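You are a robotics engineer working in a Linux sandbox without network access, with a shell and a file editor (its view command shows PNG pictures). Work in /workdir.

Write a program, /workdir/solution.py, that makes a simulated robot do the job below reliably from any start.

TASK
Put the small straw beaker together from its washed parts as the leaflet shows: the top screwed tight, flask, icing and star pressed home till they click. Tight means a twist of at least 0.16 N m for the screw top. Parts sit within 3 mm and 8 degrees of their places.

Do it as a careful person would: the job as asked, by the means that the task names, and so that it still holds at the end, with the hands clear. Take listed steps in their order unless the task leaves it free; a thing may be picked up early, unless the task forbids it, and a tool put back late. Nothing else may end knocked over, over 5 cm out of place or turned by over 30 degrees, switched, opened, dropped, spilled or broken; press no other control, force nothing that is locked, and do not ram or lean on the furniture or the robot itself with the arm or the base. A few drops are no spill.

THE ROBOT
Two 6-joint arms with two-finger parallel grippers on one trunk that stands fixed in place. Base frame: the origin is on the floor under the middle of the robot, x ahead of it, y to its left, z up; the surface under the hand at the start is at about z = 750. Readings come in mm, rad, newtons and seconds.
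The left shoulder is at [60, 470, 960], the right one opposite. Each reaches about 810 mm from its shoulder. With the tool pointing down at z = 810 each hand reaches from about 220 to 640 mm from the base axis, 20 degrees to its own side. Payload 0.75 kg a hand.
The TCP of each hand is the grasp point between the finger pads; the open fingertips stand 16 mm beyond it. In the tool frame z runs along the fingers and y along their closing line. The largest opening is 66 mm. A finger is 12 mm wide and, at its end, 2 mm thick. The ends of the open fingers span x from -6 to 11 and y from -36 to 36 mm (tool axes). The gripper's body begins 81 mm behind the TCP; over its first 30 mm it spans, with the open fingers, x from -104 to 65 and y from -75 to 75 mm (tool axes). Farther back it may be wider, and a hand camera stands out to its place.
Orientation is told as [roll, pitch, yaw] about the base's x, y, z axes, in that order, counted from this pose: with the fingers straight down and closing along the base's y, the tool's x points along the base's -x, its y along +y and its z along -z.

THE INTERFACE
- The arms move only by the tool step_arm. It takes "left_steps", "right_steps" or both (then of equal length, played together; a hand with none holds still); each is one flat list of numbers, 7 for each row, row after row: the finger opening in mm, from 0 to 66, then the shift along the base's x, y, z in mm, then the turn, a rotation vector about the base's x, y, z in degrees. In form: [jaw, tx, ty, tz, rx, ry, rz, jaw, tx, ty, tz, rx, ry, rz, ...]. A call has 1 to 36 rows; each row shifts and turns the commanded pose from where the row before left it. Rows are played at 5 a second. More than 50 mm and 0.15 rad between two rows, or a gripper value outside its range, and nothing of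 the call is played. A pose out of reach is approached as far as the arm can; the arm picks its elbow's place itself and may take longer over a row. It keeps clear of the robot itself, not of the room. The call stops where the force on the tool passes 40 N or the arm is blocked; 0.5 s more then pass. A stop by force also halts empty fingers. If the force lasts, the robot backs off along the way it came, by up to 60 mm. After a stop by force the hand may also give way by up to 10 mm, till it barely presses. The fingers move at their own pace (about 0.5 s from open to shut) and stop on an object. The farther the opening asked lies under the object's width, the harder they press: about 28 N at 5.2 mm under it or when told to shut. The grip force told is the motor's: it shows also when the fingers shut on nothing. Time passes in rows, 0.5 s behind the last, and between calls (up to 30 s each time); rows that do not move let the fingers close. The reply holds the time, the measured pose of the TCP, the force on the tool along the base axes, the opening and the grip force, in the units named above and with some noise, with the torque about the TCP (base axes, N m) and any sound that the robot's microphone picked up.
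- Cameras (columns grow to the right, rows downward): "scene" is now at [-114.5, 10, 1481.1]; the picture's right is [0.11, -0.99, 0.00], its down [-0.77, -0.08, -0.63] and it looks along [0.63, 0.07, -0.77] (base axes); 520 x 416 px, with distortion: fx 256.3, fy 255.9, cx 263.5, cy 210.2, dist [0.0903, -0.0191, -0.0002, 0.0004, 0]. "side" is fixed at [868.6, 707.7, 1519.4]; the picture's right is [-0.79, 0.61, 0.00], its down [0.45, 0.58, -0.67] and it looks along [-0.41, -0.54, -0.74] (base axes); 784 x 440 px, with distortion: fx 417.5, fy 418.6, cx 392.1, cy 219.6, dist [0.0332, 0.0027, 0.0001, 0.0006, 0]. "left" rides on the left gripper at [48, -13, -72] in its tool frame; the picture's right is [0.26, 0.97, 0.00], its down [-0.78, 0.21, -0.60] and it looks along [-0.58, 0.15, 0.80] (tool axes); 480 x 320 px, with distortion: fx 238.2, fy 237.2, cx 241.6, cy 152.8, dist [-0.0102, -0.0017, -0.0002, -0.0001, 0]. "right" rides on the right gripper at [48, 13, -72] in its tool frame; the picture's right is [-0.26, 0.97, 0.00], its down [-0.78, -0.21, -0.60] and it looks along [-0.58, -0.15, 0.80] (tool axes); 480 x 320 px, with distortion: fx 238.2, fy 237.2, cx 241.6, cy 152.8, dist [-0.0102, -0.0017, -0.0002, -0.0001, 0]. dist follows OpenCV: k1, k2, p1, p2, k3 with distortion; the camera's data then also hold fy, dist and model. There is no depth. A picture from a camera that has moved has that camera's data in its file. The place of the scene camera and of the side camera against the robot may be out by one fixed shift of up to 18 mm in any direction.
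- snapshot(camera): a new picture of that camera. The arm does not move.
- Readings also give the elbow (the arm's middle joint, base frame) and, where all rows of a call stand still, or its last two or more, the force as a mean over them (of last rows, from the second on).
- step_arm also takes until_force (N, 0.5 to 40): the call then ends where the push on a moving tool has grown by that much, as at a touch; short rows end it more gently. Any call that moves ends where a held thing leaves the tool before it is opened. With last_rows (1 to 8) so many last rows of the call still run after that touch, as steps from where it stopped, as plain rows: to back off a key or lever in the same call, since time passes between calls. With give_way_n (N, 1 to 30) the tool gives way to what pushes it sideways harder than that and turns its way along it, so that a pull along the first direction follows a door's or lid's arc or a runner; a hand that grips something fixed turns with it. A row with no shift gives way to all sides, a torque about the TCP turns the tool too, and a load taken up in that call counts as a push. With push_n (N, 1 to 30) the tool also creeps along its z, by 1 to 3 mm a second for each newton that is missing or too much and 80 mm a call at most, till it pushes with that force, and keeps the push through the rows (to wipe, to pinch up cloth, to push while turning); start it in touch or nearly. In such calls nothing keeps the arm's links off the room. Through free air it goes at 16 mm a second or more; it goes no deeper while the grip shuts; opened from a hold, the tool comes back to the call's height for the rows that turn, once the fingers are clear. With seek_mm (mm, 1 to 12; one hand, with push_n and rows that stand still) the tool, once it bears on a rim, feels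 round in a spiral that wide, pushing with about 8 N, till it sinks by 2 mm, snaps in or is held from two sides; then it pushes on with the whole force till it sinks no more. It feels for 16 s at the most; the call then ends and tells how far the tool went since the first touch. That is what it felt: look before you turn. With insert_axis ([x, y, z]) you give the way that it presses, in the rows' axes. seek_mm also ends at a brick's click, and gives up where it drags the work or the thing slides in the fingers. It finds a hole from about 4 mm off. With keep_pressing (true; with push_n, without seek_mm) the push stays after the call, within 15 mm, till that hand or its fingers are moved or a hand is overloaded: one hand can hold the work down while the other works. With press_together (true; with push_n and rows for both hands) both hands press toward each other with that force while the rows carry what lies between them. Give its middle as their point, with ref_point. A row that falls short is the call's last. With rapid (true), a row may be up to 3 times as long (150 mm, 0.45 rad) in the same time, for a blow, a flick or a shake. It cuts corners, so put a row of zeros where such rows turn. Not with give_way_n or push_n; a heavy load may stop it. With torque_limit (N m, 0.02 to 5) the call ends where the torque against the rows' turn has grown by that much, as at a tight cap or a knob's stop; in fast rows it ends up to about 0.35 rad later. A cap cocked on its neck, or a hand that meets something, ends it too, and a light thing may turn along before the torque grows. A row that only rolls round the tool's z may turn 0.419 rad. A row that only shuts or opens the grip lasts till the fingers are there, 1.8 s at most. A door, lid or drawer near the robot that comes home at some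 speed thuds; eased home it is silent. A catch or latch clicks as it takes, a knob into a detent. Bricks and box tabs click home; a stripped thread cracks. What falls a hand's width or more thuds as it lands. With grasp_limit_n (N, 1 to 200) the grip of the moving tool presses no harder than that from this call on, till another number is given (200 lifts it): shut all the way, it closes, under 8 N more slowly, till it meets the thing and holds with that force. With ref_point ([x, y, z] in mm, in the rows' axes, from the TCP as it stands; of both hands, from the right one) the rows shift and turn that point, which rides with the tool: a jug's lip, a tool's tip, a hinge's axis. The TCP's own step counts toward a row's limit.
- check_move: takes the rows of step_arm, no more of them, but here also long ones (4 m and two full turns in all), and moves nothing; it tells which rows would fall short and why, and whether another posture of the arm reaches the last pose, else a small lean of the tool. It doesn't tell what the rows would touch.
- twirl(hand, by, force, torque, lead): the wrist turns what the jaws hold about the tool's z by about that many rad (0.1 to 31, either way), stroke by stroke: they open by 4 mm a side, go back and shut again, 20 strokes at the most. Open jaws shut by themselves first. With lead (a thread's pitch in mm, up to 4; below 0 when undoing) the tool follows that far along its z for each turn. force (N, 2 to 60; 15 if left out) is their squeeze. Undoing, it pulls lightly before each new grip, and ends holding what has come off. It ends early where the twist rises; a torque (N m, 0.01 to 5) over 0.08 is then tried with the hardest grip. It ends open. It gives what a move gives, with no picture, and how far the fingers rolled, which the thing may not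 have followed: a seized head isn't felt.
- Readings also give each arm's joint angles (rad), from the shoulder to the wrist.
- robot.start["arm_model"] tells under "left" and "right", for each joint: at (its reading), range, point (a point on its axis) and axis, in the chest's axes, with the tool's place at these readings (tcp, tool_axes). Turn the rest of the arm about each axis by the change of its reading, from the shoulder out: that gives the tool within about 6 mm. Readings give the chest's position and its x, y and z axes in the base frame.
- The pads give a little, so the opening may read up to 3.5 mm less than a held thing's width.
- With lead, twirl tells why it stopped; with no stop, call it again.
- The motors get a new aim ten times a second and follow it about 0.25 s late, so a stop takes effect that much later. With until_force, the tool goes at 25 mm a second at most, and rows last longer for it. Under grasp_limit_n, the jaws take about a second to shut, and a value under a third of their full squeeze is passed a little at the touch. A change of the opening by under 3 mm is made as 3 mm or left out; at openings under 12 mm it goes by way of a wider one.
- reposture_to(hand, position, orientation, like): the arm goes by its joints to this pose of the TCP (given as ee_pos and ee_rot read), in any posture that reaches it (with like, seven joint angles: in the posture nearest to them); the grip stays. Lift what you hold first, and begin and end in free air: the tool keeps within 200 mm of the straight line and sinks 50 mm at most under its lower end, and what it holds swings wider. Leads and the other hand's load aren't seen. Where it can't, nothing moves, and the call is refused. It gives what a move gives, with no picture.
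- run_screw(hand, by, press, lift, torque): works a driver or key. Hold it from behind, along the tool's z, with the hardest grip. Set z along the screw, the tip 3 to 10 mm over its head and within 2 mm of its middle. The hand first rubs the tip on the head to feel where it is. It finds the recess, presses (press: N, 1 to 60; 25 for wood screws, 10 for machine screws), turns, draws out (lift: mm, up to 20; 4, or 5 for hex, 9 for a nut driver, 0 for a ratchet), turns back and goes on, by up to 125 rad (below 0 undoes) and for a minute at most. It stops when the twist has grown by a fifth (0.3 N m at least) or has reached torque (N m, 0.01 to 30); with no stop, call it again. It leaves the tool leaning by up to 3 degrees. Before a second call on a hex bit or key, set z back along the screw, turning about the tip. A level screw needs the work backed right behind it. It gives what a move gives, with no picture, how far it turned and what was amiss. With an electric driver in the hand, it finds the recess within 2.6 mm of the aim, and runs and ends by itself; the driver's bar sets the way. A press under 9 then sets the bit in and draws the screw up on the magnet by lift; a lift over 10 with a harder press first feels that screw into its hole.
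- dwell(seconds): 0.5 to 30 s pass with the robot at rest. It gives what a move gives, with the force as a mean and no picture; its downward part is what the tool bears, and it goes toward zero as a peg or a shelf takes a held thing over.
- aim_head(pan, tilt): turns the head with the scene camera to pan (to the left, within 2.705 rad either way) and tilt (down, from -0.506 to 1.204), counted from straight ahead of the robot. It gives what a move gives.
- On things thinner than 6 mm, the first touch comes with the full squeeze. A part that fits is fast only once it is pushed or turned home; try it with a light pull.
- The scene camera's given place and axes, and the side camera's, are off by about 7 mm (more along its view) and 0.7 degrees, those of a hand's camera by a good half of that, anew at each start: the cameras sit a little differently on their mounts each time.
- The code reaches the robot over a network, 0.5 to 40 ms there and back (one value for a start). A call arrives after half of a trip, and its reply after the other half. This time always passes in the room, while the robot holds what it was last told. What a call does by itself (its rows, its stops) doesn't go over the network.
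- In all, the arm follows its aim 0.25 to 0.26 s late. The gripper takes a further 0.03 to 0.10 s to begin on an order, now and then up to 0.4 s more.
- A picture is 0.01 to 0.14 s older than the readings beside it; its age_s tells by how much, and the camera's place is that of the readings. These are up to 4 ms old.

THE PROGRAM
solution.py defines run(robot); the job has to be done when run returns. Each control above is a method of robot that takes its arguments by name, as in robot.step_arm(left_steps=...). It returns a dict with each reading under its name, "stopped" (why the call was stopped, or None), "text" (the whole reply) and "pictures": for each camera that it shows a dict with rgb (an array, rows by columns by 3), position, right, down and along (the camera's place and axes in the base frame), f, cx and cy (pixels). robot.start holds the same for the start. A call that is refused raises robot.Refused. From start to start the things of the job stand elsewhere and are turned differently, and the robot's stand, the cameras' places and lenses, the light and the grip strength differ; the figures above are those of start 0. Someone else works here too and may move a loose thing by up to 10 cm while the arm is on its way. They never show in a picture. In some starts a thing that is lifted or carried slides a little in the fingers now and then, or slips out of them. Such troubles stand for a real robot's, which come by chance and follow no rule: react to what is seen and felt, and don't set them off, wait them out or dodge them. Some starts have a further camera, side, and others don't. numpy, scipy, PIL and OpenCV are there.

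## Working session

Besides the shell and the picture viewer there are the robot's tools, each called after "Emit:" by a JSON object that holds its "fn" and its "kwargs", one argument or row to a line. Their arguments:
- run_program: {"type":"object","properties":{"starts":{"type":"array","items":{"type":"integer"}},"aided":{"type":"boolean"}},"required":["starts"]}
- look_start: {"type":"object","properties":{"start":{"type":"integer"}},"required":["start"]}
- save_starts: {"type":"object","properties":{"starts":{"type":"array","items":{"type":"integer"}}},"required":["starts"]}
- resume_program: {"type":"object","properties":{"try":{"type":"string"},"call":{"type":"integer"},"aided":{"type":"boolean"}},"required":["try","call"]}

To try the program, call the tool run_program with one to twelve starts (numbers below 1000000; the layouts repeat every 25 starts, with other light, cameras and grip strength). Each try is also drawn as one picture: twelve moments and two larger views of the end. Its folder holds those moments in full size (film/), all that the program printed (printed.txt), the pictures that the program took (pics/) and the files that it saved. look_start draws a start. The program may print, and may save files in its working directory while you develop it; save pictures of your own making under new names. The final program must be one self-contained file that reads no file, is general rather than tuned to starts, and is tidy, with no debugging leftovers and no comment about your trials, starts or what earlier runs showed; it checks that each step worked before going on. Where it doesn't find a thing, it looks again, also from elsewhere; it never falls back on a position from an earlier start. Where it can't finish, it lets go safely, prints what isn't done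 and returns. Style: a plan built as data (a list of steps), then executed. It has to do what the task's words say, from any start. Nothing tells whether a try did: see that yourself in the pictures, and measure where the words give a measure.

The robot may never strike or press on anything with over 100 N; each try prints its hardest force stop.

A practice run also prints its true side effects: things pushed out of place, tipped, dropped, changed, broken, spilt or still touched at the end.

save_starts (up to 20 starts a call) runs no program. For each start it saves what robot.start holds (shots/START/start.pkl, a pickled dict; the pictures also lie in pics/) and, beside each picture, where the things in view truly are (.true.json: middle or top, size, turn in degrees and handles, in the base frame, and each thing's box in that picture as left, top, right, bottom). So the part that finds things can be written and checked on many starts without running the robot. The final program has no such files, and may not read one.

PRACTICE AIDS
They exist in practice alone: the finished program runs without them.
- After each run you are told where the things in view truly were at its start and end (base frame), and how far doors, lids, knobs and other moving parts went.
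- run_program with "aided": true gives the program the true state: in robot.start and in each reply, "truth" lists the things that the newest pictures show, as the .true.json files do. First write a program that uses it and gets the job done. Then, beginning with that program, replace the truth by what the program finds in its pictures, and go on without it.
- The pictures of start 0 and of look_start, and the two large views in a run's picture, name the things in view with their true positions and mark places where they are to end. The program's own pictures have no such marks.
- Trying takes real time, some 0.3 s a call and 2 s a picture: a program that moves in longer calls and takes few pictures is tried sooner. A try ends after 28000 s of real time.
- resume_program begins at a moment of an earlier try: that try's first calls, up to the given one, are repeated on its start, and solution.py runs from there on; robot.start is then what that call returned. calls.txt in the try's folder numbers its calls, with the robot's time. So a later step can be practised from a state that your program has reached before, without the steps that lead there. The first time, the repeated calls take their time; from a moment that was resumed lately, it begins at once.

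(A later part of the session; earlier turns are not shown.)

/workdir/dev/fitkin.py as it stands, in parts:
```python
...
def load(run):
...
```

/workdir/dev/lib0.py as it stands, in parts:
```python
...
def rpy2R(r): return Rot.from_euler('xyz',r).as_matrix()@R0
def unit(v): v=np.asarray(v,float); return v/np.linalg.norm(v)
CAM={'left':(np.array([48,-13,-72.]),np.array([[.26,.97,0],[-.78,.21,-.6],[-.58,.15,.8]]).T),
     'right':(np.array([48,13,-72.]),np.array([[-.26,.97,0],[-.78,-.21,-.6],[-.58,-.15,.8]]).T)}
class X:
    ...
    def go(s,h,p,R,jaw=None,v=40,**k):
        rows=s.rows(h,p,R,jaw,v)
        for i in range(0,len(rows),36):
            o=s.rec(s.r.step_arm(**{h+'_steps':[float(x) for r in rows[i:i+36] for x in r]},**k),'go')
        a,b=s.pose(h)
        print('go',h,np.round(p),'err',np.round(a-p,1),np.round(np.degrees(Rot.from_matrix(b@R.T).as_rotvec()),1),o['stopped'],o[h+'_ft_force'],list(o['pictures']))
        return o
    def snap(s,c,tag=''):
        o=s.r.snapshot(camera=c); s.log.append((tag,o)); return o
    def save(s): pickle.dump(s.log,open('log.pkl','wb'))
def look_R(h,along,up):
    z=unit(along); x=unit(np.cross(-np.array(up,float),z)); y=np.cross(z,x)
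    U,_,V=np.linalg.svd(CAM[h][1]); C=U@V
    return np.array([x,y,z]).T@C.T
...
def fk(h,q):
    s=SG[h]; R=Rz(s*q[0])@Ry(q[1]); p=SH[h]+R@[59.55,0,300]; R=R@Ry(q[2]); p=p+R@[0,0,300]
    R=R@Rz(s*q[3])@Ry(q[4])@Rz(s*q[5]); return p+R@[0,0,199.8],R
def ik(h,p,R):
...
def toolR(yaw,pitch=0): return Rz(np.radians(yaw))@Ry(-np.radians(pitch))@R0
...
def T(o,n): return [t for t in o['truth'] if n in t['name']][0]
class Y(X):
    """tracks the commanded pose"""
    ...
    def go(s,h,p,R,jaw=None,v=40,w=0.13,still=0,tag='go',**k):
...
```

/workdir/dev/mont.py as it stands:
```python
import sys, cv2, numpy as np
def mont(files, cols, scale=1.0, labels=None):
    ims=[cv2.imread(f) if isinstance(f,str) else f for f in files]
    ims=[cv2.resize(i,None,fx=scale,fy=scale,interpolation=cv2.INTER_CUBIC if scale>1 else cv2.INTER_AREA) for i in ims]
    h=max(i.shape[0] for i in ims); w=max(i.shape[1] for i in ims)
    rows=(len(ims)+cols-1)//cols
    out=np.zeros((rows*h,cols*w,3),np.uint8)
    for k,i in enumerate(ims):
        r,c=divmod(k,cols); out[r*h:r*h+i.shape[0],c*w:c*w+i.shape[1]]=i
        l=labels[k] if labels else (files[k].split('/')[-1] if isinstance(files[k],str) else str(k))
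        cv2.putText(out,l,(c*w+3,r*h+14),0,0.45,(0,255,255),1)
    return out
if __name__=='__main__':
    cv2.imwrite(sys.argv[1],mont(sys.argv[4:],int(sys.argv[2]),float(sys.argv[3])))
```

```bash
cd /workdir; cat > dev/ct1.py <<'E'
from fk2 import *
for run in ('006_start0','006_start18'):
  L=pickle.load(open(f'runs/{run}/log.pkl','rb'))
  E=[]
  for k,(tag,o) in enumerate(L):
    if tag=='big':
        p,R=o['cmd']['left']; Rm=rpy2R(o['left_ee_rot'])
        E.append([k,*(o['left_ee_pos']-p),*np.degrees(Rot.from_matrix(R.T@Rm).as_rotvec())])
  E=np.array(E)
  for i in range(0,110,10): print(E[i:i+10].mean(0),E[i:i+10,1:].std(0))
  print([ (np.array(o['right_ee_pos'])).tolist() for t,o in L[::60] if 'right_ee_pos' in o])
D=load('006_start0')
for i in [k for k,d in enumerate(D) if d['tag']=='still'][2:5:2]:
  for d in D[i-1:i+20]: print(d['tag'],np.degrees(d['qc']-D[i]['qc']),np.degrees(d['qr']-D[i]['qr']),d['f'],d['tq'])
E
python3 dev/ct1.py
```

```text
[14.5  -1.17  0.56  0.26  0.91 -0.14  0.01] [1.17 2.2  2.26 1.03 0.45 0.41]
[43.5  -1.75 -0.83 -1.83  0.6   0.08  0.12] [1.84 2.39 3.04 0.73 0.77 0.56]
[72.5   0.85  0.37 -2.11  1.08  0.43  0.19] [1.56 1.94 2.58 0.81 0.49 0.43]
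[101.5   -0.14  -1.09  -1.9    0.92   0.02   0.05] [2.66 2.45 3.01 0.63 0.76 0.49]
[130.5    3.09  -2.32  -1.18   1.42  -0.11  -0.05] [2.72 2.36 2.54 0.81 0.67 0.69]
[159.5    3.14  -0.87  -3.75   0.96   0.13  -0.31] [2.83 1.71 3.2  1.13 0.57 0.34]
[188.5    4.06  -0.37  -2.34   1.71  -0.42   0.04] [1.89 2.18 4.16 0.8  0.89 0.71]
[217.5    1.47  -2.72  -1.94   0.2   -0.25  -0.8 ] [2.74 2.22 4.66 1.01 0.78 1.04]
[246.5    0.74  -3.81  -1.69  -0.8    0.44  -0.94] [2.45 2.6  5.64 0.92 0.64 0.52]
[275.5    0.86  -2.94  -2.84  -1.01  -0.02  -1.1 ] [2.59 2.77 3.36 0.96 0.64 0.56]
[304.5    1.98  -3.38  -1.24  -0.28   0.03  -1.26] [2.48 2.13 2.45 1.05 0.61 0.29]
[[330.4, -468.5, 1023.8], [328.2, -469.6, 1023.5], [328.2, -469.8, 1023.7], [328.2, -469.8, 1023.7], [328.2, -469.8, 1023.7], [328.2, -469.8, 1023.7]]
[14.5  -2.74  0.77  0.13  0.99 -0.17  0.03] [1.96 3.01 2.38 1.06 0.55 0.4 ]
[43.5  -2.82  0.55 -1.77  0.66  0.04  0.17] [2.84 2.27 2.39 0.79 0.75 0.49]
[72.5  -1.44  1.02 -2.    1.18  0.46  0.27] [1.25 2.71 3.14 0.84 0.56 0.45]
[101.5   -1.1   -1.18  -2.46   1.02  -0.06   0.13] [3.17 2.22 3.64 0.77 0.75 0.5 ]
[130.5    0.96  -1.36  -1.75   1.41  -0.18   0.12] [1.71 2.54 3.04 0.86 0.72 0.55]
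[159.5    0.95  -0.51  -3.14   1.09   0.22  -0.24] [2.95 2.13 3.56 1.18 0.59 0.25]
[188.5    3.53   0.04  -1.72   1.81  -0.47   0.11] [2.34 2.42 4.01 0.77 0.8  0.78]
[217.5    0.68  -2.05  -2.67   0.36  -0.2   -0.83] [3.41 2.97 4.88 1.1  0.78 1.01]
[246.5   -0.9   -2.66  -1.99  -0.82   0.41  -0.8 ] [2.84 2.54 5.73 0.99 0.6  0.56]
[275.5   -0.    -2.81  -1.56  -1.04  -0.07  -0.96] [2.76 3.18 3.86 0.99 0.69 0.43]
[304.5    1.82  -2.57  -1.67  -0.21  -0.04  -1.17] [3.52 2.75 3.23 1.01 0.62 0.35]
[[333.4, -468.8, 1025.3], [331.1, -469.2, 1024.6], [331.1, -469.2, 1024.8], [331.1, -469.2, 1024.8], [331.1, -469.2, 1024.8], [331.1, -469.2, 1024.8]]
big [0. 0. 0. 0. 0. 0.] [ 0.    0.11 -0.4   0.4   0.11  0.11] [0.8, -2.0, -0.3] [-0.01, 0.02, 0.08]
still [0. 0. 0. 0. 0. 0.] [0. 0. 0. 0. 0. 0.] [0.9, -2.5, -0.5] [-0.03, 0.0, 0.05]
small [ 0.28 -0.1  -0.14  0.2   0.34 -0.07] [ 0.   -0.29  0.    0.06  0.11 -0.29] [0.6, -2.2, -0.6] [-0.05, 0.0, -0.04]
small [ 0.57 -0.2  -0.28  0.4   0.67 -0.14] [ 0.   -0.29  0.    0.06  0.29 -0.29] [0.3, -1.7, -1.2] [-0.05, -0.05, 0.03]
small [ 0.85 -0.3  -0.43  0.6   1.01 -0.2 ] [ 0.4  -0.4   0.    0.4   0.8  -0.52] [1.0, -1.3, -1.3] [-0.02, -0.04, -0.04]
small [ 1.13 -0.39 -0.57  0.79  1.34 -0.26] [ 0.52 -0.52  0.    0.57  1.09 -0.57] [0.3, 0.1, -2.4] [-0.04, -0.06, -0.04]
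small [ 1.42 -0.49 -0.72  0.98  1.68 -0.32] [ 0.8  -0.8   0.    0.69  1.43 -0.57] [0.3, -0.6, -0.5] [-0.05, -0.03, 0.0]
small [ 1.7  -0.58 -0.87  1.17  2.02 -0.38] [ 1.03 -0.92  0.    0.86  1.72 -0.57] [0.1, -0.2, -2.0] [-0.03, -0.01, -0.02]
small [ 1.98 -0.67 -1.02  1.35  2.35 -0.43] [ 1.55 -0.92 -0.29  0.97  2.12 -0.57] [0.7, 0.2, -1.9] [-0.02, -0.01, -0.01]
small [ 2.26 -0.75 -1.17  1.53  2.69 -0.48] [ 1.72 -0.92 -0.4   1.2   2.52 -0.57] [-0.7, -0.2, -2.2] [-0.07, -0.03, 0.01]
small [ 1.98 -0.67 -1.02  1.35  2.35 -0.43] [ 1.72 -0.92 -0.4   1.2   2.29 -0.57] [0.3, 0.2, -2.1] [0.05, 0.05, 0.03]
small [ 1.7  -0.58 -0.87  1.17  2.02 -0.38] [ 1.72 -0.92 -0.4   1.2   2.01 -0.57] [0.9, 0.2, -1.1] [0.04, 0.04, 0.03]
small [ 1.42 -0.49 -0.72  0.98  1.68 -0.32] [ 1.55 -0.92 -0.4   0.97  1.72 -0.57] [0.3, -0.4, -0.4] [0.03, -0.02, 0.03]
small [ 1.13 -0.39 -0.57  0.79  1.34 -0.26] [ 1.2  -0.92 -0.4   0.86  1.43 -0.57] [-0.4, -1.0, 0.5] [0.01, 0.02, 0.02]
small [ 0.85 -0.3  -0.43  0.6   1.01 -0.2 ] [ 0.74 -1.03 -0.4   0.8   1.09 -0.57] [-0.8, -1.3, -0.2] [-0.01, 0.0, 0.04]
small [ 0.57 -0.2  -0.28  0.4   0.67 -0.14] [ 0.52 -1.03 -0.4   0.69  0.8  -0.57] [-0.5, -1.8, 0.5] [-0.02, 0.01, 0.06]
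small [ 0.28 -0.1  -0.14  0.2   0.34 -0.07] [ 0.34 -1.03 -0.29  0.4   0.4  -0.57] [0.0, -0.5, 0.8] [0.02, 0.04, 0.06]
small [0. 0. 0. 0. 0. 0.] [-0.06 -0.8  -0.11  0.06 -0.11 -0.57] [-0.7, -1.0, 1.2] [0.01, 0.03, 0.04]
small [-0.28  0.1   0.14 -0.21 -0.34  0.07] [-0.29 -0.69  0.   -0.11 -0.4  -0.57] [-0.5, 0.4, 0.8] [0.05, 0.06, 0.04]
small [-0.57  0.21  0.28 -0.42 -0.67  0.15] [-0.46 -0.52  0.17 -0.23 -0.69 -0.57] [-0.3, -0.9, 0.3] [0.05, 0.03, 0.06]
big [-66.4    3.45 -12.66  63.68  11.9  -74.28] [-65.55   3.5  -11.8   61.19  13.98 -71.1 ] [-2.0, -0.5, -0.6] [0.03, -0.03, 0.06]
big [0. 0. 0. 0. 0. 0.] [ 0.   -0.17  0.17  0.    0.   -0.11] [-2.4, -0.2, -0.1] [-0.01, -0.02, -0.08]
still [0. 0. 0. 0. 0. 0.] [0. 0. 0. 0. 0. 0.] [-1.6, 0.8, -0.4] [0.02, 0.02, -0.05]
small [ 0.22  0.07 -0.14  0.03  0.19  0.11] [0.   0.   0.   0.   0.29 0.11] [-2.0, -0.1, 0.1] [0.01, -0.02, -0.05]
small [ 0.45  0.15 -0.27  0.06  0.38  0.22] [ 0.    0.11 -0.23  0.    0.29  0.23] [-2.3, 0.7, -0.4] [0.0, -0.03, -0.04]
small [ 0.67  0.23 -0.41  0.09  0.58  0.32] [ 0.11  0.29 -0.4   0.    0.52  0.29] [-2.8, 0.2, 0.2] [0.0, -0.01, -0.08]
small [ 0.9   0.3  -0.55  0.12  0.77  0.43] [ 0.23  0.4  -0.63  0.11  0.69  0.29] [-2.3, 0.2, 0.4] [0.02, 0.01, -0.03]
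small [ 1.12  0.38 -0.7   0.15  0.96  0.53] [ 0.52  0.4  -0.69  0.11  0.97  0.4 ] [-2.8, 1.0, -0.5] [0.01, -0.03, -0.07]
small [ 1.34  0.46 -0.84  0.18  1.15  0.63] [ 0.63  0.52 -0.92  0.23  1.09  0.4 ] [-2.1, 0.2, -0.7] [0.03, -0.02, -0.05]
small [ 1.56  0.54 -0.98  0.21  1.34  0.74] [ 0.92  0.63 -0.92  0.23  1.32  0.69] [-2.5, 0.9, -0.5] [0.01, 0.0, -0.07]
small [ 1.78  0.62 -1.13  0.24  1.53  0.84] [ 1.2   0.8  -1.2   0.23  1.49  0.69] [-2.0, 0.9, 0.4] [0.0, -0.04, -0.05]
small [ 1.56  0.54 -0.98  0.21  1.34  0.74] [ 1.2   0.8  -1.32  0.23  1.49  0.69] [-1.5, 0.5, -0.5] [0.05, -0.02, -0.02]
small [ 1.34  0.46 -0.84  0.18  1.15  0.63] [ 1.2   0.8  -1.32  0.23  1.38  0.69] [-1.7, 0.0, 0.6] [0.08, 0.03, -0.01]
small [ 1.12  0.38 -0.7   0.15  0.96  0.53] [ 1.03  0.8  -1.32  0.23  1.2   0.69] [0.2, 0.2, -0.6] [0.02, 0.03, 0.04]
small [ 0.9   0.3  -0.55  0.12  0.77  0.43] [ 0.69  0.8  -1.32  0.23  0.97  0.69] [1.4, 0.0, -0.4] [-0.01, 0.01, 0.03]
small [ 0.67  0.23 -0.41  0.09  0.58  0.32] [ 0.69  0.8  -1.32  0.34  0.97  0.63] [-0.7, 0.0, -0.2] [0.0, 0.0, 0.03]
small [ 0.45  0.15 -0.27  0.06  0.38  0.22] [ 0.52  0.8  -1.32  0.34  0.92  0.63] [0.7, -0.9, -0.1] [0.01, 0.01, 0.08]
small [ 0.22  0.07 -0.14  0.03  0.19  0.11] [ 0.29  0.8  -1.32  0.34  0.8   0.4 ] [0.6, -0.6, 0.0] [0.04, 0.0, 0.04]
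small [0. 0. 0. 0. 0. 0.] [ 0.11  0.8  -1.09  0.34  0.57  0.29] [2.4, -0.8, 0.4] [0.03, 0.01, 0.07]
small [-0.23 -0.07  0.14 -0.03 -0.19 -0.11] [-0.11  0.8  -1.09  0.34  0.4   0.23] [1.5, -0.9, 0.4] [-0.01, 0.03, 0.05]
small [-0.45 -0.15  0.27 -0.05 -0.39 -0.22] [-0.17  0.8  -0.92  0.34  0.29  0.23] [2.4, -0.6, -0.7] [-0.02, -0.05, 0.06]
big [ 36.76 -30.42  24.24  -1.66  23.17 -68.19] [ 34.84 -30.48  24.01  -1.2   20.57 -68.98] [1.8, -1.2, 0.1] [0.0, -0.02, -0.03]
```

```bash
cd /workdir; cat > dev/c1.py <<'E'
from fk2 import *
import cv2
from mont import mont
L=pickle.load(open('runs/005_start0/log.pkl','rb'))
prev=None
for tag,o in L:
    if o['pictures']:
        h,P=list(o['pictures'].items())[0]; R=rpy2R(prev[h+'_ee_rot']); C=np.array([P['right'],P['down'],P['along']]).T
        q=np.delete(prev[h+'_joint angles'],2); p2,R2=fk(h,q)
        if '50' in tag: print(h,R.T@(P['position']-prev[h+'_ee_pos']),R2.T@(P['position']-p2),np.degrees(Rot.from_matrix(R.T@C).as_rotvec()),P['age_s'],q/(2*np.pi/4096)%1)
    else: prev=o
ims={t:list(o['pictures'].values())[0]['rgb'] for t,o in L if o['pictures']}
def cr(t,x,y,w=130,h=110): return np.ascontiguousarray(ims[t][::-1,::-1,::-1][y:y+h,x:x+w])
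A=[cr('screw top 50',175,145),cr('boot 80',200,125),cr('seal 50',170,155),cr('flask 50',270,160),cr('sieve 50',180,125),cr('straw 50',170,160)]
cv2.imwrite('view/a.png',mont(A,3,4.5))
np.set_printoptions(linewidth=200)
print(ims['band 50'][::-1,::-1][195,170:195].T)
E
python3 dev/c1.py
```

```text
left [ 47.87 -12.75 -72.77] [ 47.57 -12.59 -72.94] [-31.2  -24.1   72.41] 0.041 [0.64 0.05 0.25 0.48 0.42 0.2 ]
left [ 47.66 -12.33 -72.64] [ 47.7  -12.61 -72.9 ] [-31.06 -24.02  72.43] 0.031 [0.89 0.3  0.17 0.96 0.39 0.25]
left [ 47.77 -12.87 -72.68] [ 47.77 -13.24 -72.6 ] [-31.16 -24.02  72.41] 0.051 [0.21 0.31 0.89 0.   0.09 0.94]
left [ 47.9  -13.01 -72.66] [ 47.91 -13.32 -72.56] [-31.15 -23.95  72.41] 0.031 [0.88 0.53 0.41 0.13 0.78 0.25]
left [ 47.92 -13.34 -72.65] [ 47.98 -13.05 -72.7 ] [-31.14 -23.99  72.39] 0.042 [0.23 0.28 0.34 0.74 0.32 0.46]
left [ 47.43 -12.99 -72.67] [ 46.9  -12.8  -73.38] [-31.05 -24.    72.43] 0.055 [0.34 0.18 0.11 0.7  0.61 0.51]
right [ 47.35  11.89 -71.88] [ 47.67  12.   -71.5 ] [-25.64 -33.31 100.74] 0.029 [0.93 0.4  0.17 0.74 0.77 0.2 ]
right [ 47.34  12.31 -72.08] [ 46.98  12.49 -72.14] [-25.66 -33.29 100.77] 0.028 [0.99 0.48 0.92 0.48 0.33 0.46]
right [ 46.94  12.11 -71.91] [ 46.72  12.03 -72.6 ] [-25.65 -33.3  100.7 ] 0.022 [0.84 0.42 0.28 0.18 0.77 0.59]
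right [ 47.35  12.22 -71.99] [ 47.2   12.47 -72.32] [-25.63 -33.26 100.75] 0.024 [0.34 0.49 0.12 0.61 0.87 0.03]
right [ 47.14  12.25 -72.12] [ 47.17  12.52 -71.95] [-25.62 -33.28 100.74] 0.05 [0.27 0.79 0.67 0.57 0.92 0.63]
[[124 125 123 122 121 122 125 142 170 182 182 163 102  92 103  96  92  90  92  92  88  86  84  80  78]
 [126 125 124 122 123 123 123 137 163 171 169 151  90  77  87  79  75  73  76  78  74  71  71  67  65]
 [118 118 116 115 114 113 106 100  99  87  79  67  18  13  24  16  14  12  15  17  14  13  15  13  13]]
```

View /workdir/view/a.png

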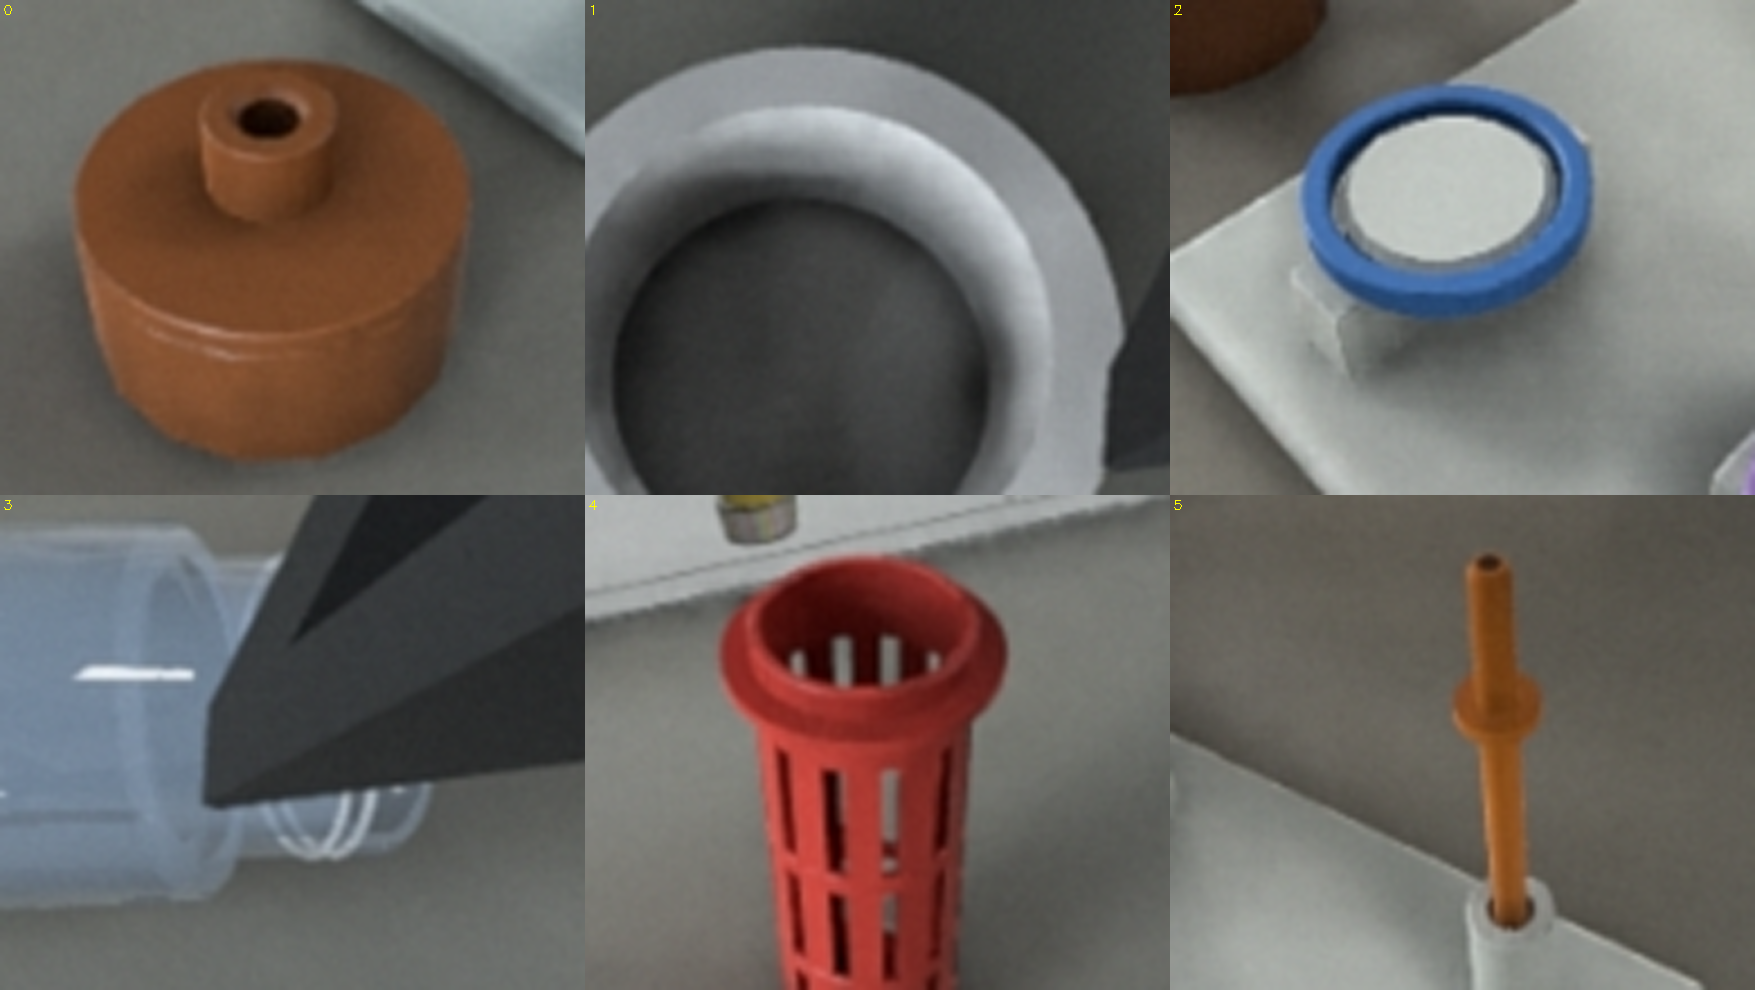

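```bash
cd /workdir; cat dev/lib0.py - > solution.py <<'E'
def run(robot):
    x=Y(robot)
    x.go('left',[330,330,950],toolR(-30)); x.go('right',[330,-330,950],toolR(30))
    for h in ('left','right'):
        for j in (66,50,35,20,0):
            x.go(h,*x.cmd[h],jaw=j,still=4); x.snap(h,f'self {h} {j}')
    x.go('right',[330,-330,1000],toolR(30),jaw=66)
    x.go('right',[330,-40,960],toolR(60))
    x.go('left',[330,330,1000],toolR(-60),jaw=66)
    for yaw in (30,75,120,-60):
        x.go('right',[330,-40,960],toolR(yaw))
        al=unit([0.25,-1,0.0]); R=look_R('left',al,[0,0,-1])
        p=np.array([330,-40,1010])-al*240-R@CAM['left'][0]
        print(ik('left',p,R))
        x.go('left',p,R); x.snap('left',f'other {yaw}')
    x.snap('scene')
    x.save()
E
```

```text
(no output)
```

Emit:
{"fn": "run_program", "kwargs": {
  "starts": [0],
  "aided": true
}}

```text
start 0: the program ran to its end; ended at 40 s after 38 calls; force stops 0; side effects: none; picture: runs/007_start0/film.png
truly, at the start (base frame, mm): striped boot middle [393.0, 200.0, 767.0], turned -32.0 degrees; grip band middle [623.0, 553.0, 766.0], turned 165.0 degrees; handle collar middle [380.0, -79.0, 782.0], turned 105.0 degrees; fruit sieve middle [532.0, 298.0, 801.0], turned 67.0 degrees; seal ring middle [523.0, -30.0, 774.0], turned -95.0 degrees; straw middle [592.0, -226.0, 828.0], turned -95.0 degrees; carrying loop middle [515.0, -123.0, 774.0], turned -95.0 degrees; small flask middle [431.0, 482.0, 776.0], turned -87.0 degrees; screw top middle [542.0, 65.0, 770.0], turned 173.0 degrees; icing dome middle [528.0, 497.0, 759.0], turned -134.0 degrees; small star cap middle [374.0, -298.0, 757.0], turned 24.0 degrees; drying board middle [555.0, -128.0, 791.0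], turned -95.0 degrees
truly, at the end (base frame, mm): striped boot middle [393.0, 200.0, 767.0], turned -32.0 degrees; grip band middle [623.0, 553.0, 766.0], turned 165.0 degrees; handle collar middle [380.0, -79.0, 782.0], turned 105.0 degrees; fruit sieve middle [532.0, 298.0, 801.0], turned 67.0 degrees; seal ring middle [523.0, -30.0, 774.0], turned -95.0 degrees; straw middle [592.0, -226.0, 828.0], turned -95.0 degrees; carrying loop middle [515.0, -123.0, 774.0], turned -95.0 degrees; small flask middle [431.0, 482.0, 776.0], turned -87.0 degrees; screw top middle [542.0, 65.0, 770.0], turned 173.0 degrees; icing dome middle [528.0, 497.0, 759.0], turned -134.0 degrees; small star cap middle [374.0, -298.0, 757.0], turned 24.0 degrees; drying board middle [555.0, -128.0, 791.0], turned -95.0 degrees
[ 0.81684239 -0.13819171  2.19102634  1.085972    0.45464445 -1.62284166]
[ 0.81684239 -0.13819171  2.19102634  1.085972    0.45464445 -1.62284166]
[ 0.81684239 -0.13819171  2.19102634  1.085972    0.45464445 -1.62284166]
[ 0.81684239 -0.13819171  2.19102634  1.085972    0.45464445 -1.62284166]
```

```bash
cd /workdir; python3 - <<'E'
import sys; sys.path.insert(0,'dev')
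from mont import *
import pickle,glob
L=pickle.load(open(sorted(glob.glob('runs/*/log.pkl'))[-1],'rb'))
ims=[];lab=[]
for tag,o in L:
    if o['pictures']:
        p=list(o['pictures'].values())[0]; im=p['rgb'][:,:,::-1]
        ims.append((255*(im/255.)**.6).astype(np.uint8)); lab.append(tag)
cv2.imwrite('view/a.png',mont([ims[i] for i in (0,2,4,5,7,9)],3,1.35,[lab[i] for i in (0,2,4,5,7,9)]))
cv2.imwrite('view/b.png',mont([np.ascontiguousarray(i[::-1,::-1]) for i in ims[10:14]],2,1.8,lab[10:]))
E
```

```text
(no output)
```

View /workdir/view/a.png

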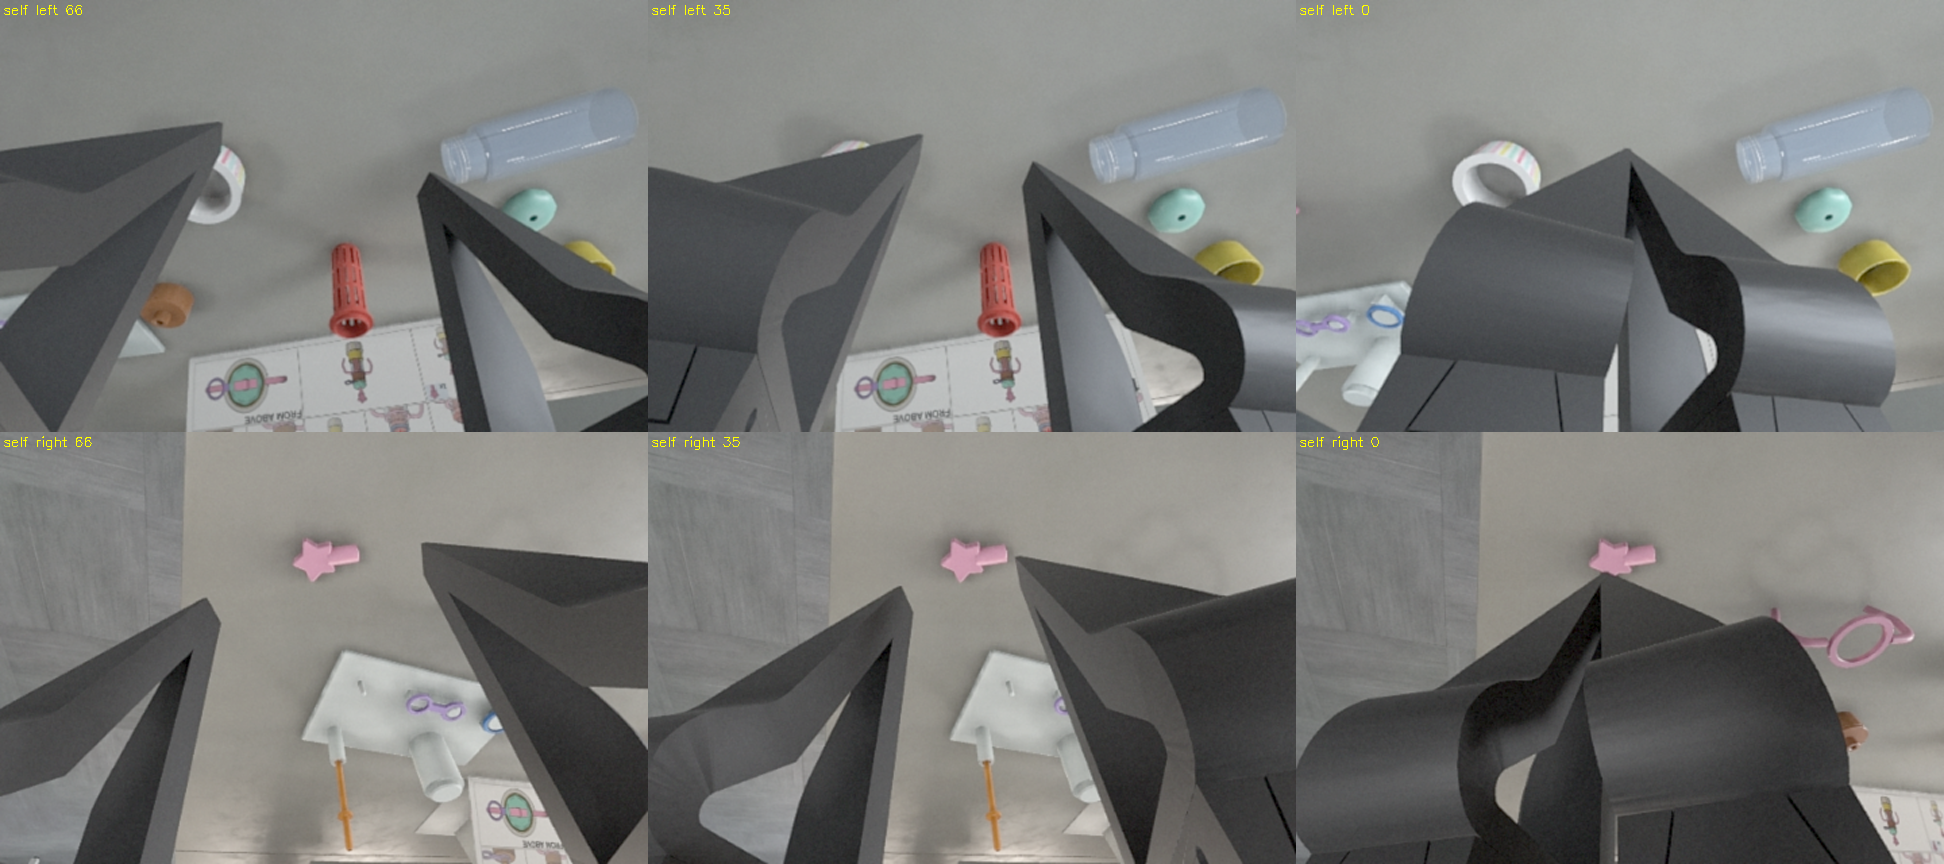

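View /workdir/view/b.png

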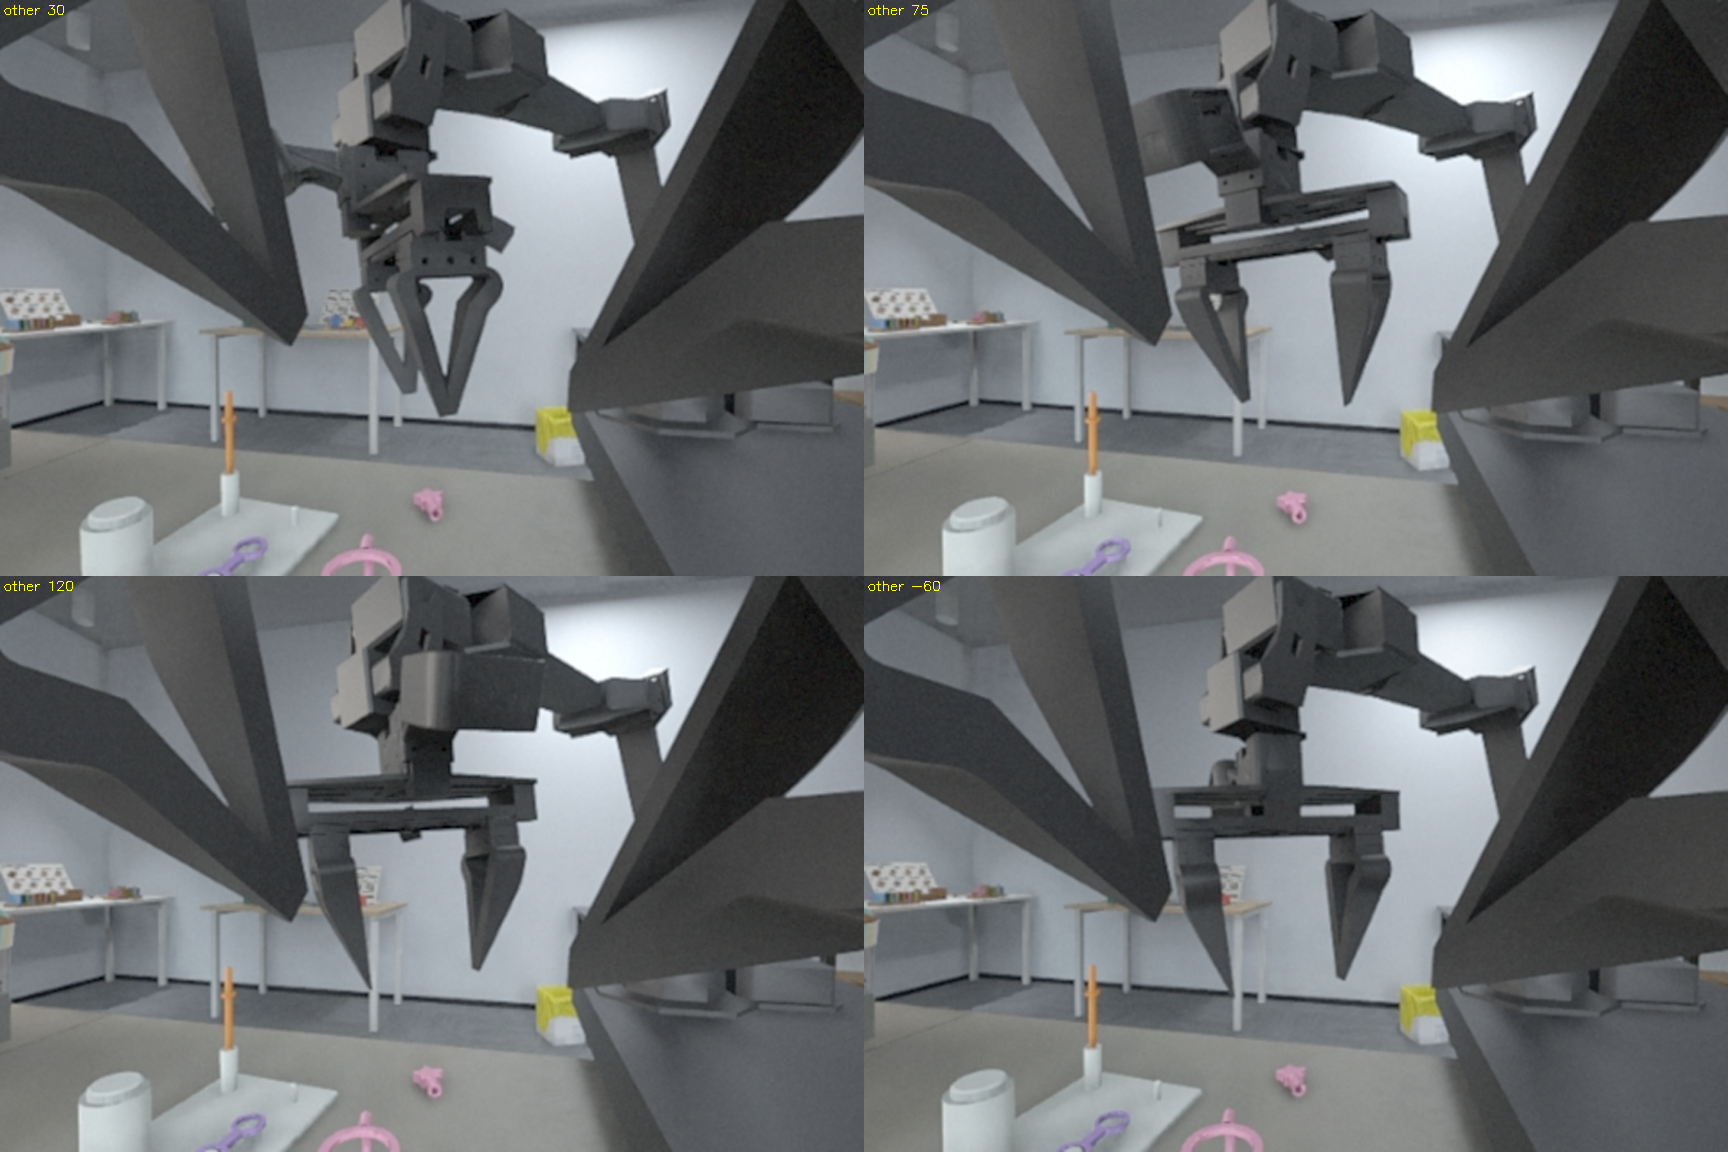

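```bash
mkdir -p /workdir/src; cd /workdir; cat > src/a_geom.py <<'E'
"""Puts the small straw beaker together from its washed parts, as the leaflet shows.

Both hand cameras survey the table. Fitting models of the parts to these pictures finds the parts
and calibrates the arms. Each part is then picked, measured in the hand, lined up over the beaker
by sight, set down by feel and checked. Lengths are in mm, angles in rad.
"""
import itertools
from dataclasses import dataclass, field

import cv2
import numpy as np
from scipy.spatial import cKDTree
from scipy.spatial.transform import Rotation

# ---------------------------------------------------------------- geometry and kinematics

TABLE = 750.0
X, Y, Z = np.eye(3)
DEG = np.pi / 180
HANDS = ("left", "right")
OTHER = {"left": "right", "right": "left"}
SIDE = {"left": 1, "right": -1}
SHOULDER = {hand: np.array([60.0, 470.0 * SIDE[hand], 960.0]) for hand in HANDS}
UPPER_ARM, FOREARM, HAND_LENGTH = np.array([59.55, 0.0, 300.0]), 300.0, 199.8
JOINT_LOW = np.array([-3.054, -1.815, 0.035, -3.054, -1.832, -3.054])
JOINT_HIGH = np.array([3.054, 1.221, 3.106, 3.054, 2.199, 3.054])
TOOL_DOWN = np.diag([-1.0, 1.0, -1.0])
OPEN = 66.0


def unit(v):
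    return np.asarray(v, float) / np.linalg.norm(v)


def turn(rotvec):
    return cv2.Rodrigues(np.asarray(rotvec, float))[0]


def rotvec_of(rotation):
    return Rotation.from_matrix(rotation).as_rotvec()


def wrap(angle, period=2 * np.pi):
    return (angle + period / 2) % period - period / 2


def heading(v):
    return np.arctan2(v[1], v[0])


def angle_between(a, b):
    return np.arccos(np.clip(np.dot(unit(a), unit(b)), -1, 1))


def swing(a, b):
    """The smallest rotation that takes direction a to direction b."""
    axis = np.cross(a, b)
    return turn(axis / (np.linalg.norm(axis) + 1e-12) * angle_between(a, b))


def frame(position=(0, 0, 0), rotation=np.eye(3)):
    pose = np.eye(4)
    pose[:3, :3], pose[:3, 3] = rotation, position
    return pose


def inverse(pose):
    return frame(-pose[:3, :3].T @ pose[:3, 3], pose[:3, :3].T)


def shifted(pose, shift):
    return frame(pose[:3, 3] + shift, pose[:3, :3])


def apply(pose, points):
    return np.asarray(points, float) @ pose[:3, :3].T + pose[:3, 3]


def blend(a, b, share):
    rotation = turn(share * rotvec_of(b[:3, :3] @ a[:3, :3].T)) @ a[:3, :3]
    return frame(a[:3, 3] + share * (b[:3, 3] - a[:3, 3]), rotation)


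def tool_rotation(yaw, lean=0.0):
    """Fingers down and closing level, their tips leaning toward the heading yaw."""
    return turn(yaw * Z) @ turn(-lean * Y) @ TOOL_DOWN


def forward(hand, q):
    """The tool's pose, the elbow and the wrist at the joint angles q."""
    spin = -SIDE[hand] * Z
    rotation = turn(q[0] * spin) @ turn(q[1] * Y)
    elbow = SHOULDER[hand] + rotation @ UPPER_ARM
    rotation = rotation @ turn(q[2] * Y)
    wrist = elbow + FOREARM * rotation[:, 2]
    rotation = rotation @ turn(q[3] * spin) @ turn(q[4] * Y) @ turn(q[5] * spin)
    return frame(wrist + HAND_LENGTH * rotation[:, 2], rotation), elbow, wrist


def joints_for(hand, pose):
    """Joint angles for a tool pose with the elbow up; None where the wrist is out of reach."""
    wrist = pose[:3, 3] - HAND_LENGTH * pose[:3, 2] - SHOULDER[hand]
    length, crook = np.linalg.norm(UPPER_ARM), np.arctan2(UPPER_ARM[0], UPPER_ARM[2])
    cosine = (wrist @ wrist - length ** 2 - FOREARM ** 2) / (2 * length * FOREARM)
    if abs(cosine) >= 1:
        return None
    bend, waist = np.arccos(cosine), heading(wrist)
    shoulder = (np.arctan2(np.hypot(*wrist[:2]), wrist[2]) - crook
                - np.arctan2(FOREARM * np.sin(bend), length + FOREARM * cosine))
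    rest = (turn(waist * Z) @ turn((shoulder + bend + crook) * Y)).T @ pose[:3, :3]
    sign = -SIDE[hand]
    return np.array([sign * waist, shoulder, bend + crook, sign * heading(rest[:, 2]),
                     np.arccos(np.clip(rest[2, 2], -1, 1)), sign * np.arctan2(rest[2, 1], -rest[2, 0])])


# ---------------------------------------------------------------- meshes


def skin(rings, closed=False):
    """Triangles over a row of vertex rings; the ends are capped unless the row closes on itself."""
    rings = np.asarray(rings, float)
    count, size = rings.shape[:2]
    vertices, faces = rings.reshape(-1, 3), []
    for i, j in itertools.product(range(count - 1 + closed), range(size)):
        a, b = i * size + j, i * size + (j + 1) % size
        c, d = (i + 1) % count * size + (j + 1) % size, (i + 1) % count * size + j
        faces += [(a, b, c), (a, c, d)]
    if not closed:
        last, centre = (count - 1) * size, len(vertices)
        vertices = np.vstack([vertices, rings[0].mean(0), rings[-1].mean(0)])
        for j in range(size):
            faces += [(centre, (j + 1) % size, j), (centre + 1, last + j, last + (j + 1) % size)]
    faces = np.array(faces)
    return vertices, faces if np.linalg.det(vertices[faces]).sum() > 0 else faces[:, ::-1]


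def lathe(profile, hollow=True, at=(0, 0), sides=40):
    """A turned body from (radius, height) points; a hollow one's profile is its wall's section."""
    angles = np.arange(sides) * 2 * np.pi / sides
    return skin([np.c_[at[0] + r * np.cos(angles), at[1] + r * np.sin(angles), np.full(sides, z)]
                 for r, z in profile], hollow)


def ring(inner, outer, low, high, at=(0, 0)):
    return lathe([(inner, low), (outer, low), (outer, high), (inner, high)], at=at)


def box(low, high):
    corners = [(low[0], low[1]), (high[0], low[1]), (high[0], high[1]), (low[0], high[1])]
    return skin([[(x, y, z) for x, y in corners] for z in (low[2], high[2])])


def tube(path, radius):
    """A round bar along (x, z) points."""
    path = np.array([(x, 0.0, z) for x, z in path])
    angles = np.arange(12)[:, None] * np.pi / 6
    return skin([point + radius * (np.cos(angles) * Y + np.sin(angles) * np.cross(unit(along), Y))
                 for point, along in zip(path, np.gradient(path, axis=0))])


class Mesh:
    """Closed pieces of triangles, with each edge's two faces."""

    def __init__(self, *pieces):
        starts = np.cumsum([0] + [len(vertices) for vertices, _ in pieces])
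        self.vertices = np.vstack([vertices for vertices, _ in pieces])
        self.faces = np.vstack([faces + start for (_, faces), start in zip(pieces, starts)])
        corners = self.vertices[self.faces]
        normals = np.cross(corners[:, 1] - corners[:, 0], corners[:, 2] - corners[:, 0])
        self.areas = np.linalg.norm(normals, axis=1) / 2
        self.normals = normals / (2 * self.areas[:, None] + 1e-12)
        self.middles = corners.mean(1)
        pairs = np.sort(np.stack([self.faces, np.roll(self.faces, -1, 1)], 2).reshape(-1, 2), 1)
        order = np.lexsort(pairs.T)
        self.edges, self.sides = pairs[order[::2]], order.reshape(-1, 2) // 3
        self.sharp = (self.normals[self.sides[:, 0]] * self.normals[self.sides[:, 1]]).sum(1) < 0.6
        self.centre = (self.vertices.min(0) + self.vertices.max(0)) / 2
        self.radius = np.linalg.norm(self.vertices - self.centre, axis=1).max()

    def facing(self, eye):
        return ((eye - self.middles) * self.normals).sum(1) > 0

    def cloud(self, spacing):
        """Points all over the surface, about that far apart."""
        random = np.random.default_rng(0)
        count = int(8 * self.areas.sum() / spacing ** 2)
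        faces = random.choice(len(self.faces), count, p=self.areas / self.areas.sum())
        points = (random.dirichlet([1, 1, 1], count)[:, :, None] * self.vertices[self.faces[faces]]).sum(1)
        points = np.vstack([self.vertices, points])
        return points[np.unique(np.round(points / spacing), axis=0, return_index=True)[1]]
E
cat > dev/shapes.py <<'E'
# parametric shapes, for fitting
from core import *
def star(p):
    ro,ri,cz,t,rs,hs,rh=p
    a=np.arange(10)*np.pi/5; r=np.where(np.arange(10)%2,ri,ro)
    return Mesh(skin([np.c_[r*np.sin(a),np.full(10,y),cz+r*np.cos(a)] for y in (-t,t)]),ring(rh,rs,0,hs))
def collar(p):
    ri,ro,h,rt=p[:4]; path=np.reshape(p[4:],(-1,2))
    return Mesh(ring(ri,ro,0,h),tube(path,rt),tube(path*[-1,1],rt))
def icing(p):
    a=np.arange(40)*np.pi/20; w=np.cos(8*a)
    prof=[(p[0],0,0),(p[1],0,1),(p[2],p[3],1),(p[4],p[5],1),(p[6],p[7],.6),(p[8],p[9],0),(p[0],p[10],0)]
    return Mesh(skin([np.c_[(r+k*p[11]*w)*np.cos(a),(r+k*p[11]*w)*np.sin(a),np.full(40,z)] for r,z,k in prof],True))
def finger(p,s):
    rings=[]
    for z,x0,x1,y0,y1 in [(p[0],p[1],p[2],p[3],p[4]),(-30,p[5],p[6],p[7],p[8])]:
        rings.append([(x0,s*y0,z),(x1,s*y0,z),(x1,s*y1,z),(x0,s*y1,z)])
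    return Mesh(skin(rings))
SH={
 'boot':([32,36,35,26.5,26.5],lambda p:Mesh(lathe([(p[4],0),(p[0],0),(p[1],p[2]),(p[3],p[2])]))),
 'flask':([26,108,20,112,134,17.5],lambda p:Mesh(lathe([(p[0],0),(p[0],p[1]),(p[2],p[3]),(p[2],p[4]),(p[5],p[4]),(p[5],p[4]-20)],False))),
 'band':([27,30,32],lambda p:Mesh(ring(p[0],p[1],0,p[2]))),
 'collar':([21.5,28,6,4.5, 30,2, 48,1, 55,-3, 62,-24, 62,-33, 57,-48, 48,-58],collar),
 'sieve':([13,15.5,3,94,20.5,97,16,102,14.5],lambda p:Mesh(lathe([(p[0],0),(p[1],p[2]),(p[1],p[3]),(p[4],p[3]),(p[4],p[5]),(p[6],p[5]),(p[6],p[7]),(p[8],p[7]),(p[8],80)],False))),
 'seal':([16.7,20.5,5],lambda p:Mesh(ring(p[0],p[1],0,p[2]))),
 'top':([27,28,8,39.5,4.2],lambda p:Mesh(lathe([(22,0),(p[0],0),(p[0],p[1]),(p[2],p[1]),(p[2],p[3]),(p[4],p[3]),(p[4],24),(22,24)]))),
 'straw':([3.7,108,7.5,111,140],lambda p:Mesh(lathe([(p[0],0),(p[0],p[1]),(p[2],p[1]),(p[2],p[3]),(p[0],p[3]),(p[0],p[4])],False,sides=20))),
 'loop':([8.7,14,11,15,49,5,5],lambda p:Mesh(ring(p[0],p[1],0,p[6]),ring(p[2],p[3],0,p[6],(p[4],0)),box((p[0]+2,-p[5],0.01),(p[4]-p[2]-1.5,p[5],p[6]-.01)))),
 'icing':([4.2,23,25.3,4,24.5,9,19,14,10,17,17.5,.6],icing),
 'star':([21,11,38,6.5,7.5,28,4.2],star),
}
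E
cat > dev/zoom.py <<'E'
import sys; sys.path.insert(0,'dev')
from mont import *
import pickle
L=pickle.load(open('runs/007_start0/log.pkl','rb'))
ims={t:list(o['pictures'].values())[0]['rgb'] for t,o in L if o['pictures']}
def g(t,x,y,w,h,s=4):
    i=(255*(ims[t][y:y+h,x:x+w,::-1]/255.)**.6).astype(np.uint8); i=cv2.resize(i,None,fx=s,fy=s,interpolation=cv2.INTER_CUBIC)
    for u in range(0,w,20): cv2.putText(i,str(x+u),(int((u+.5)*s),h*s-4),0,.4,(0,255,0),1); cv2.line(i,(int((u+.5)*s),h*s-25),(int((u+.5)*s),h*s),(0,255,0))
    for u in range(0,h,20): cv2.putText(i,str(y+u),(12,int((u+.5)*s)+4),0,.4,(0,255,0),1); cv2.line(i,(0,int((u+.5)*s)),(10,int((u+.5)*s)),(0,255,0))
    return i
cv2.imwrite('view/a.png',mont([g('self left 66',100,70,280,130,5),g('self left 20',100,70,280,130,5)],1))
print([(t,o.get('left_width')) for t,o in L[:12]])
E
python3 dev/zoom.py
```

```text
[('go', 66.1), ('go', 66.1), ('go', 66.1), ('self left 66', None), ('go', 50.0), ('self left 50', None), ('go', 34.9), ('self left 35', None), ('go', 20.0), ('self left 20', None), ('go', 0.0), ('self left 0', None)]
```

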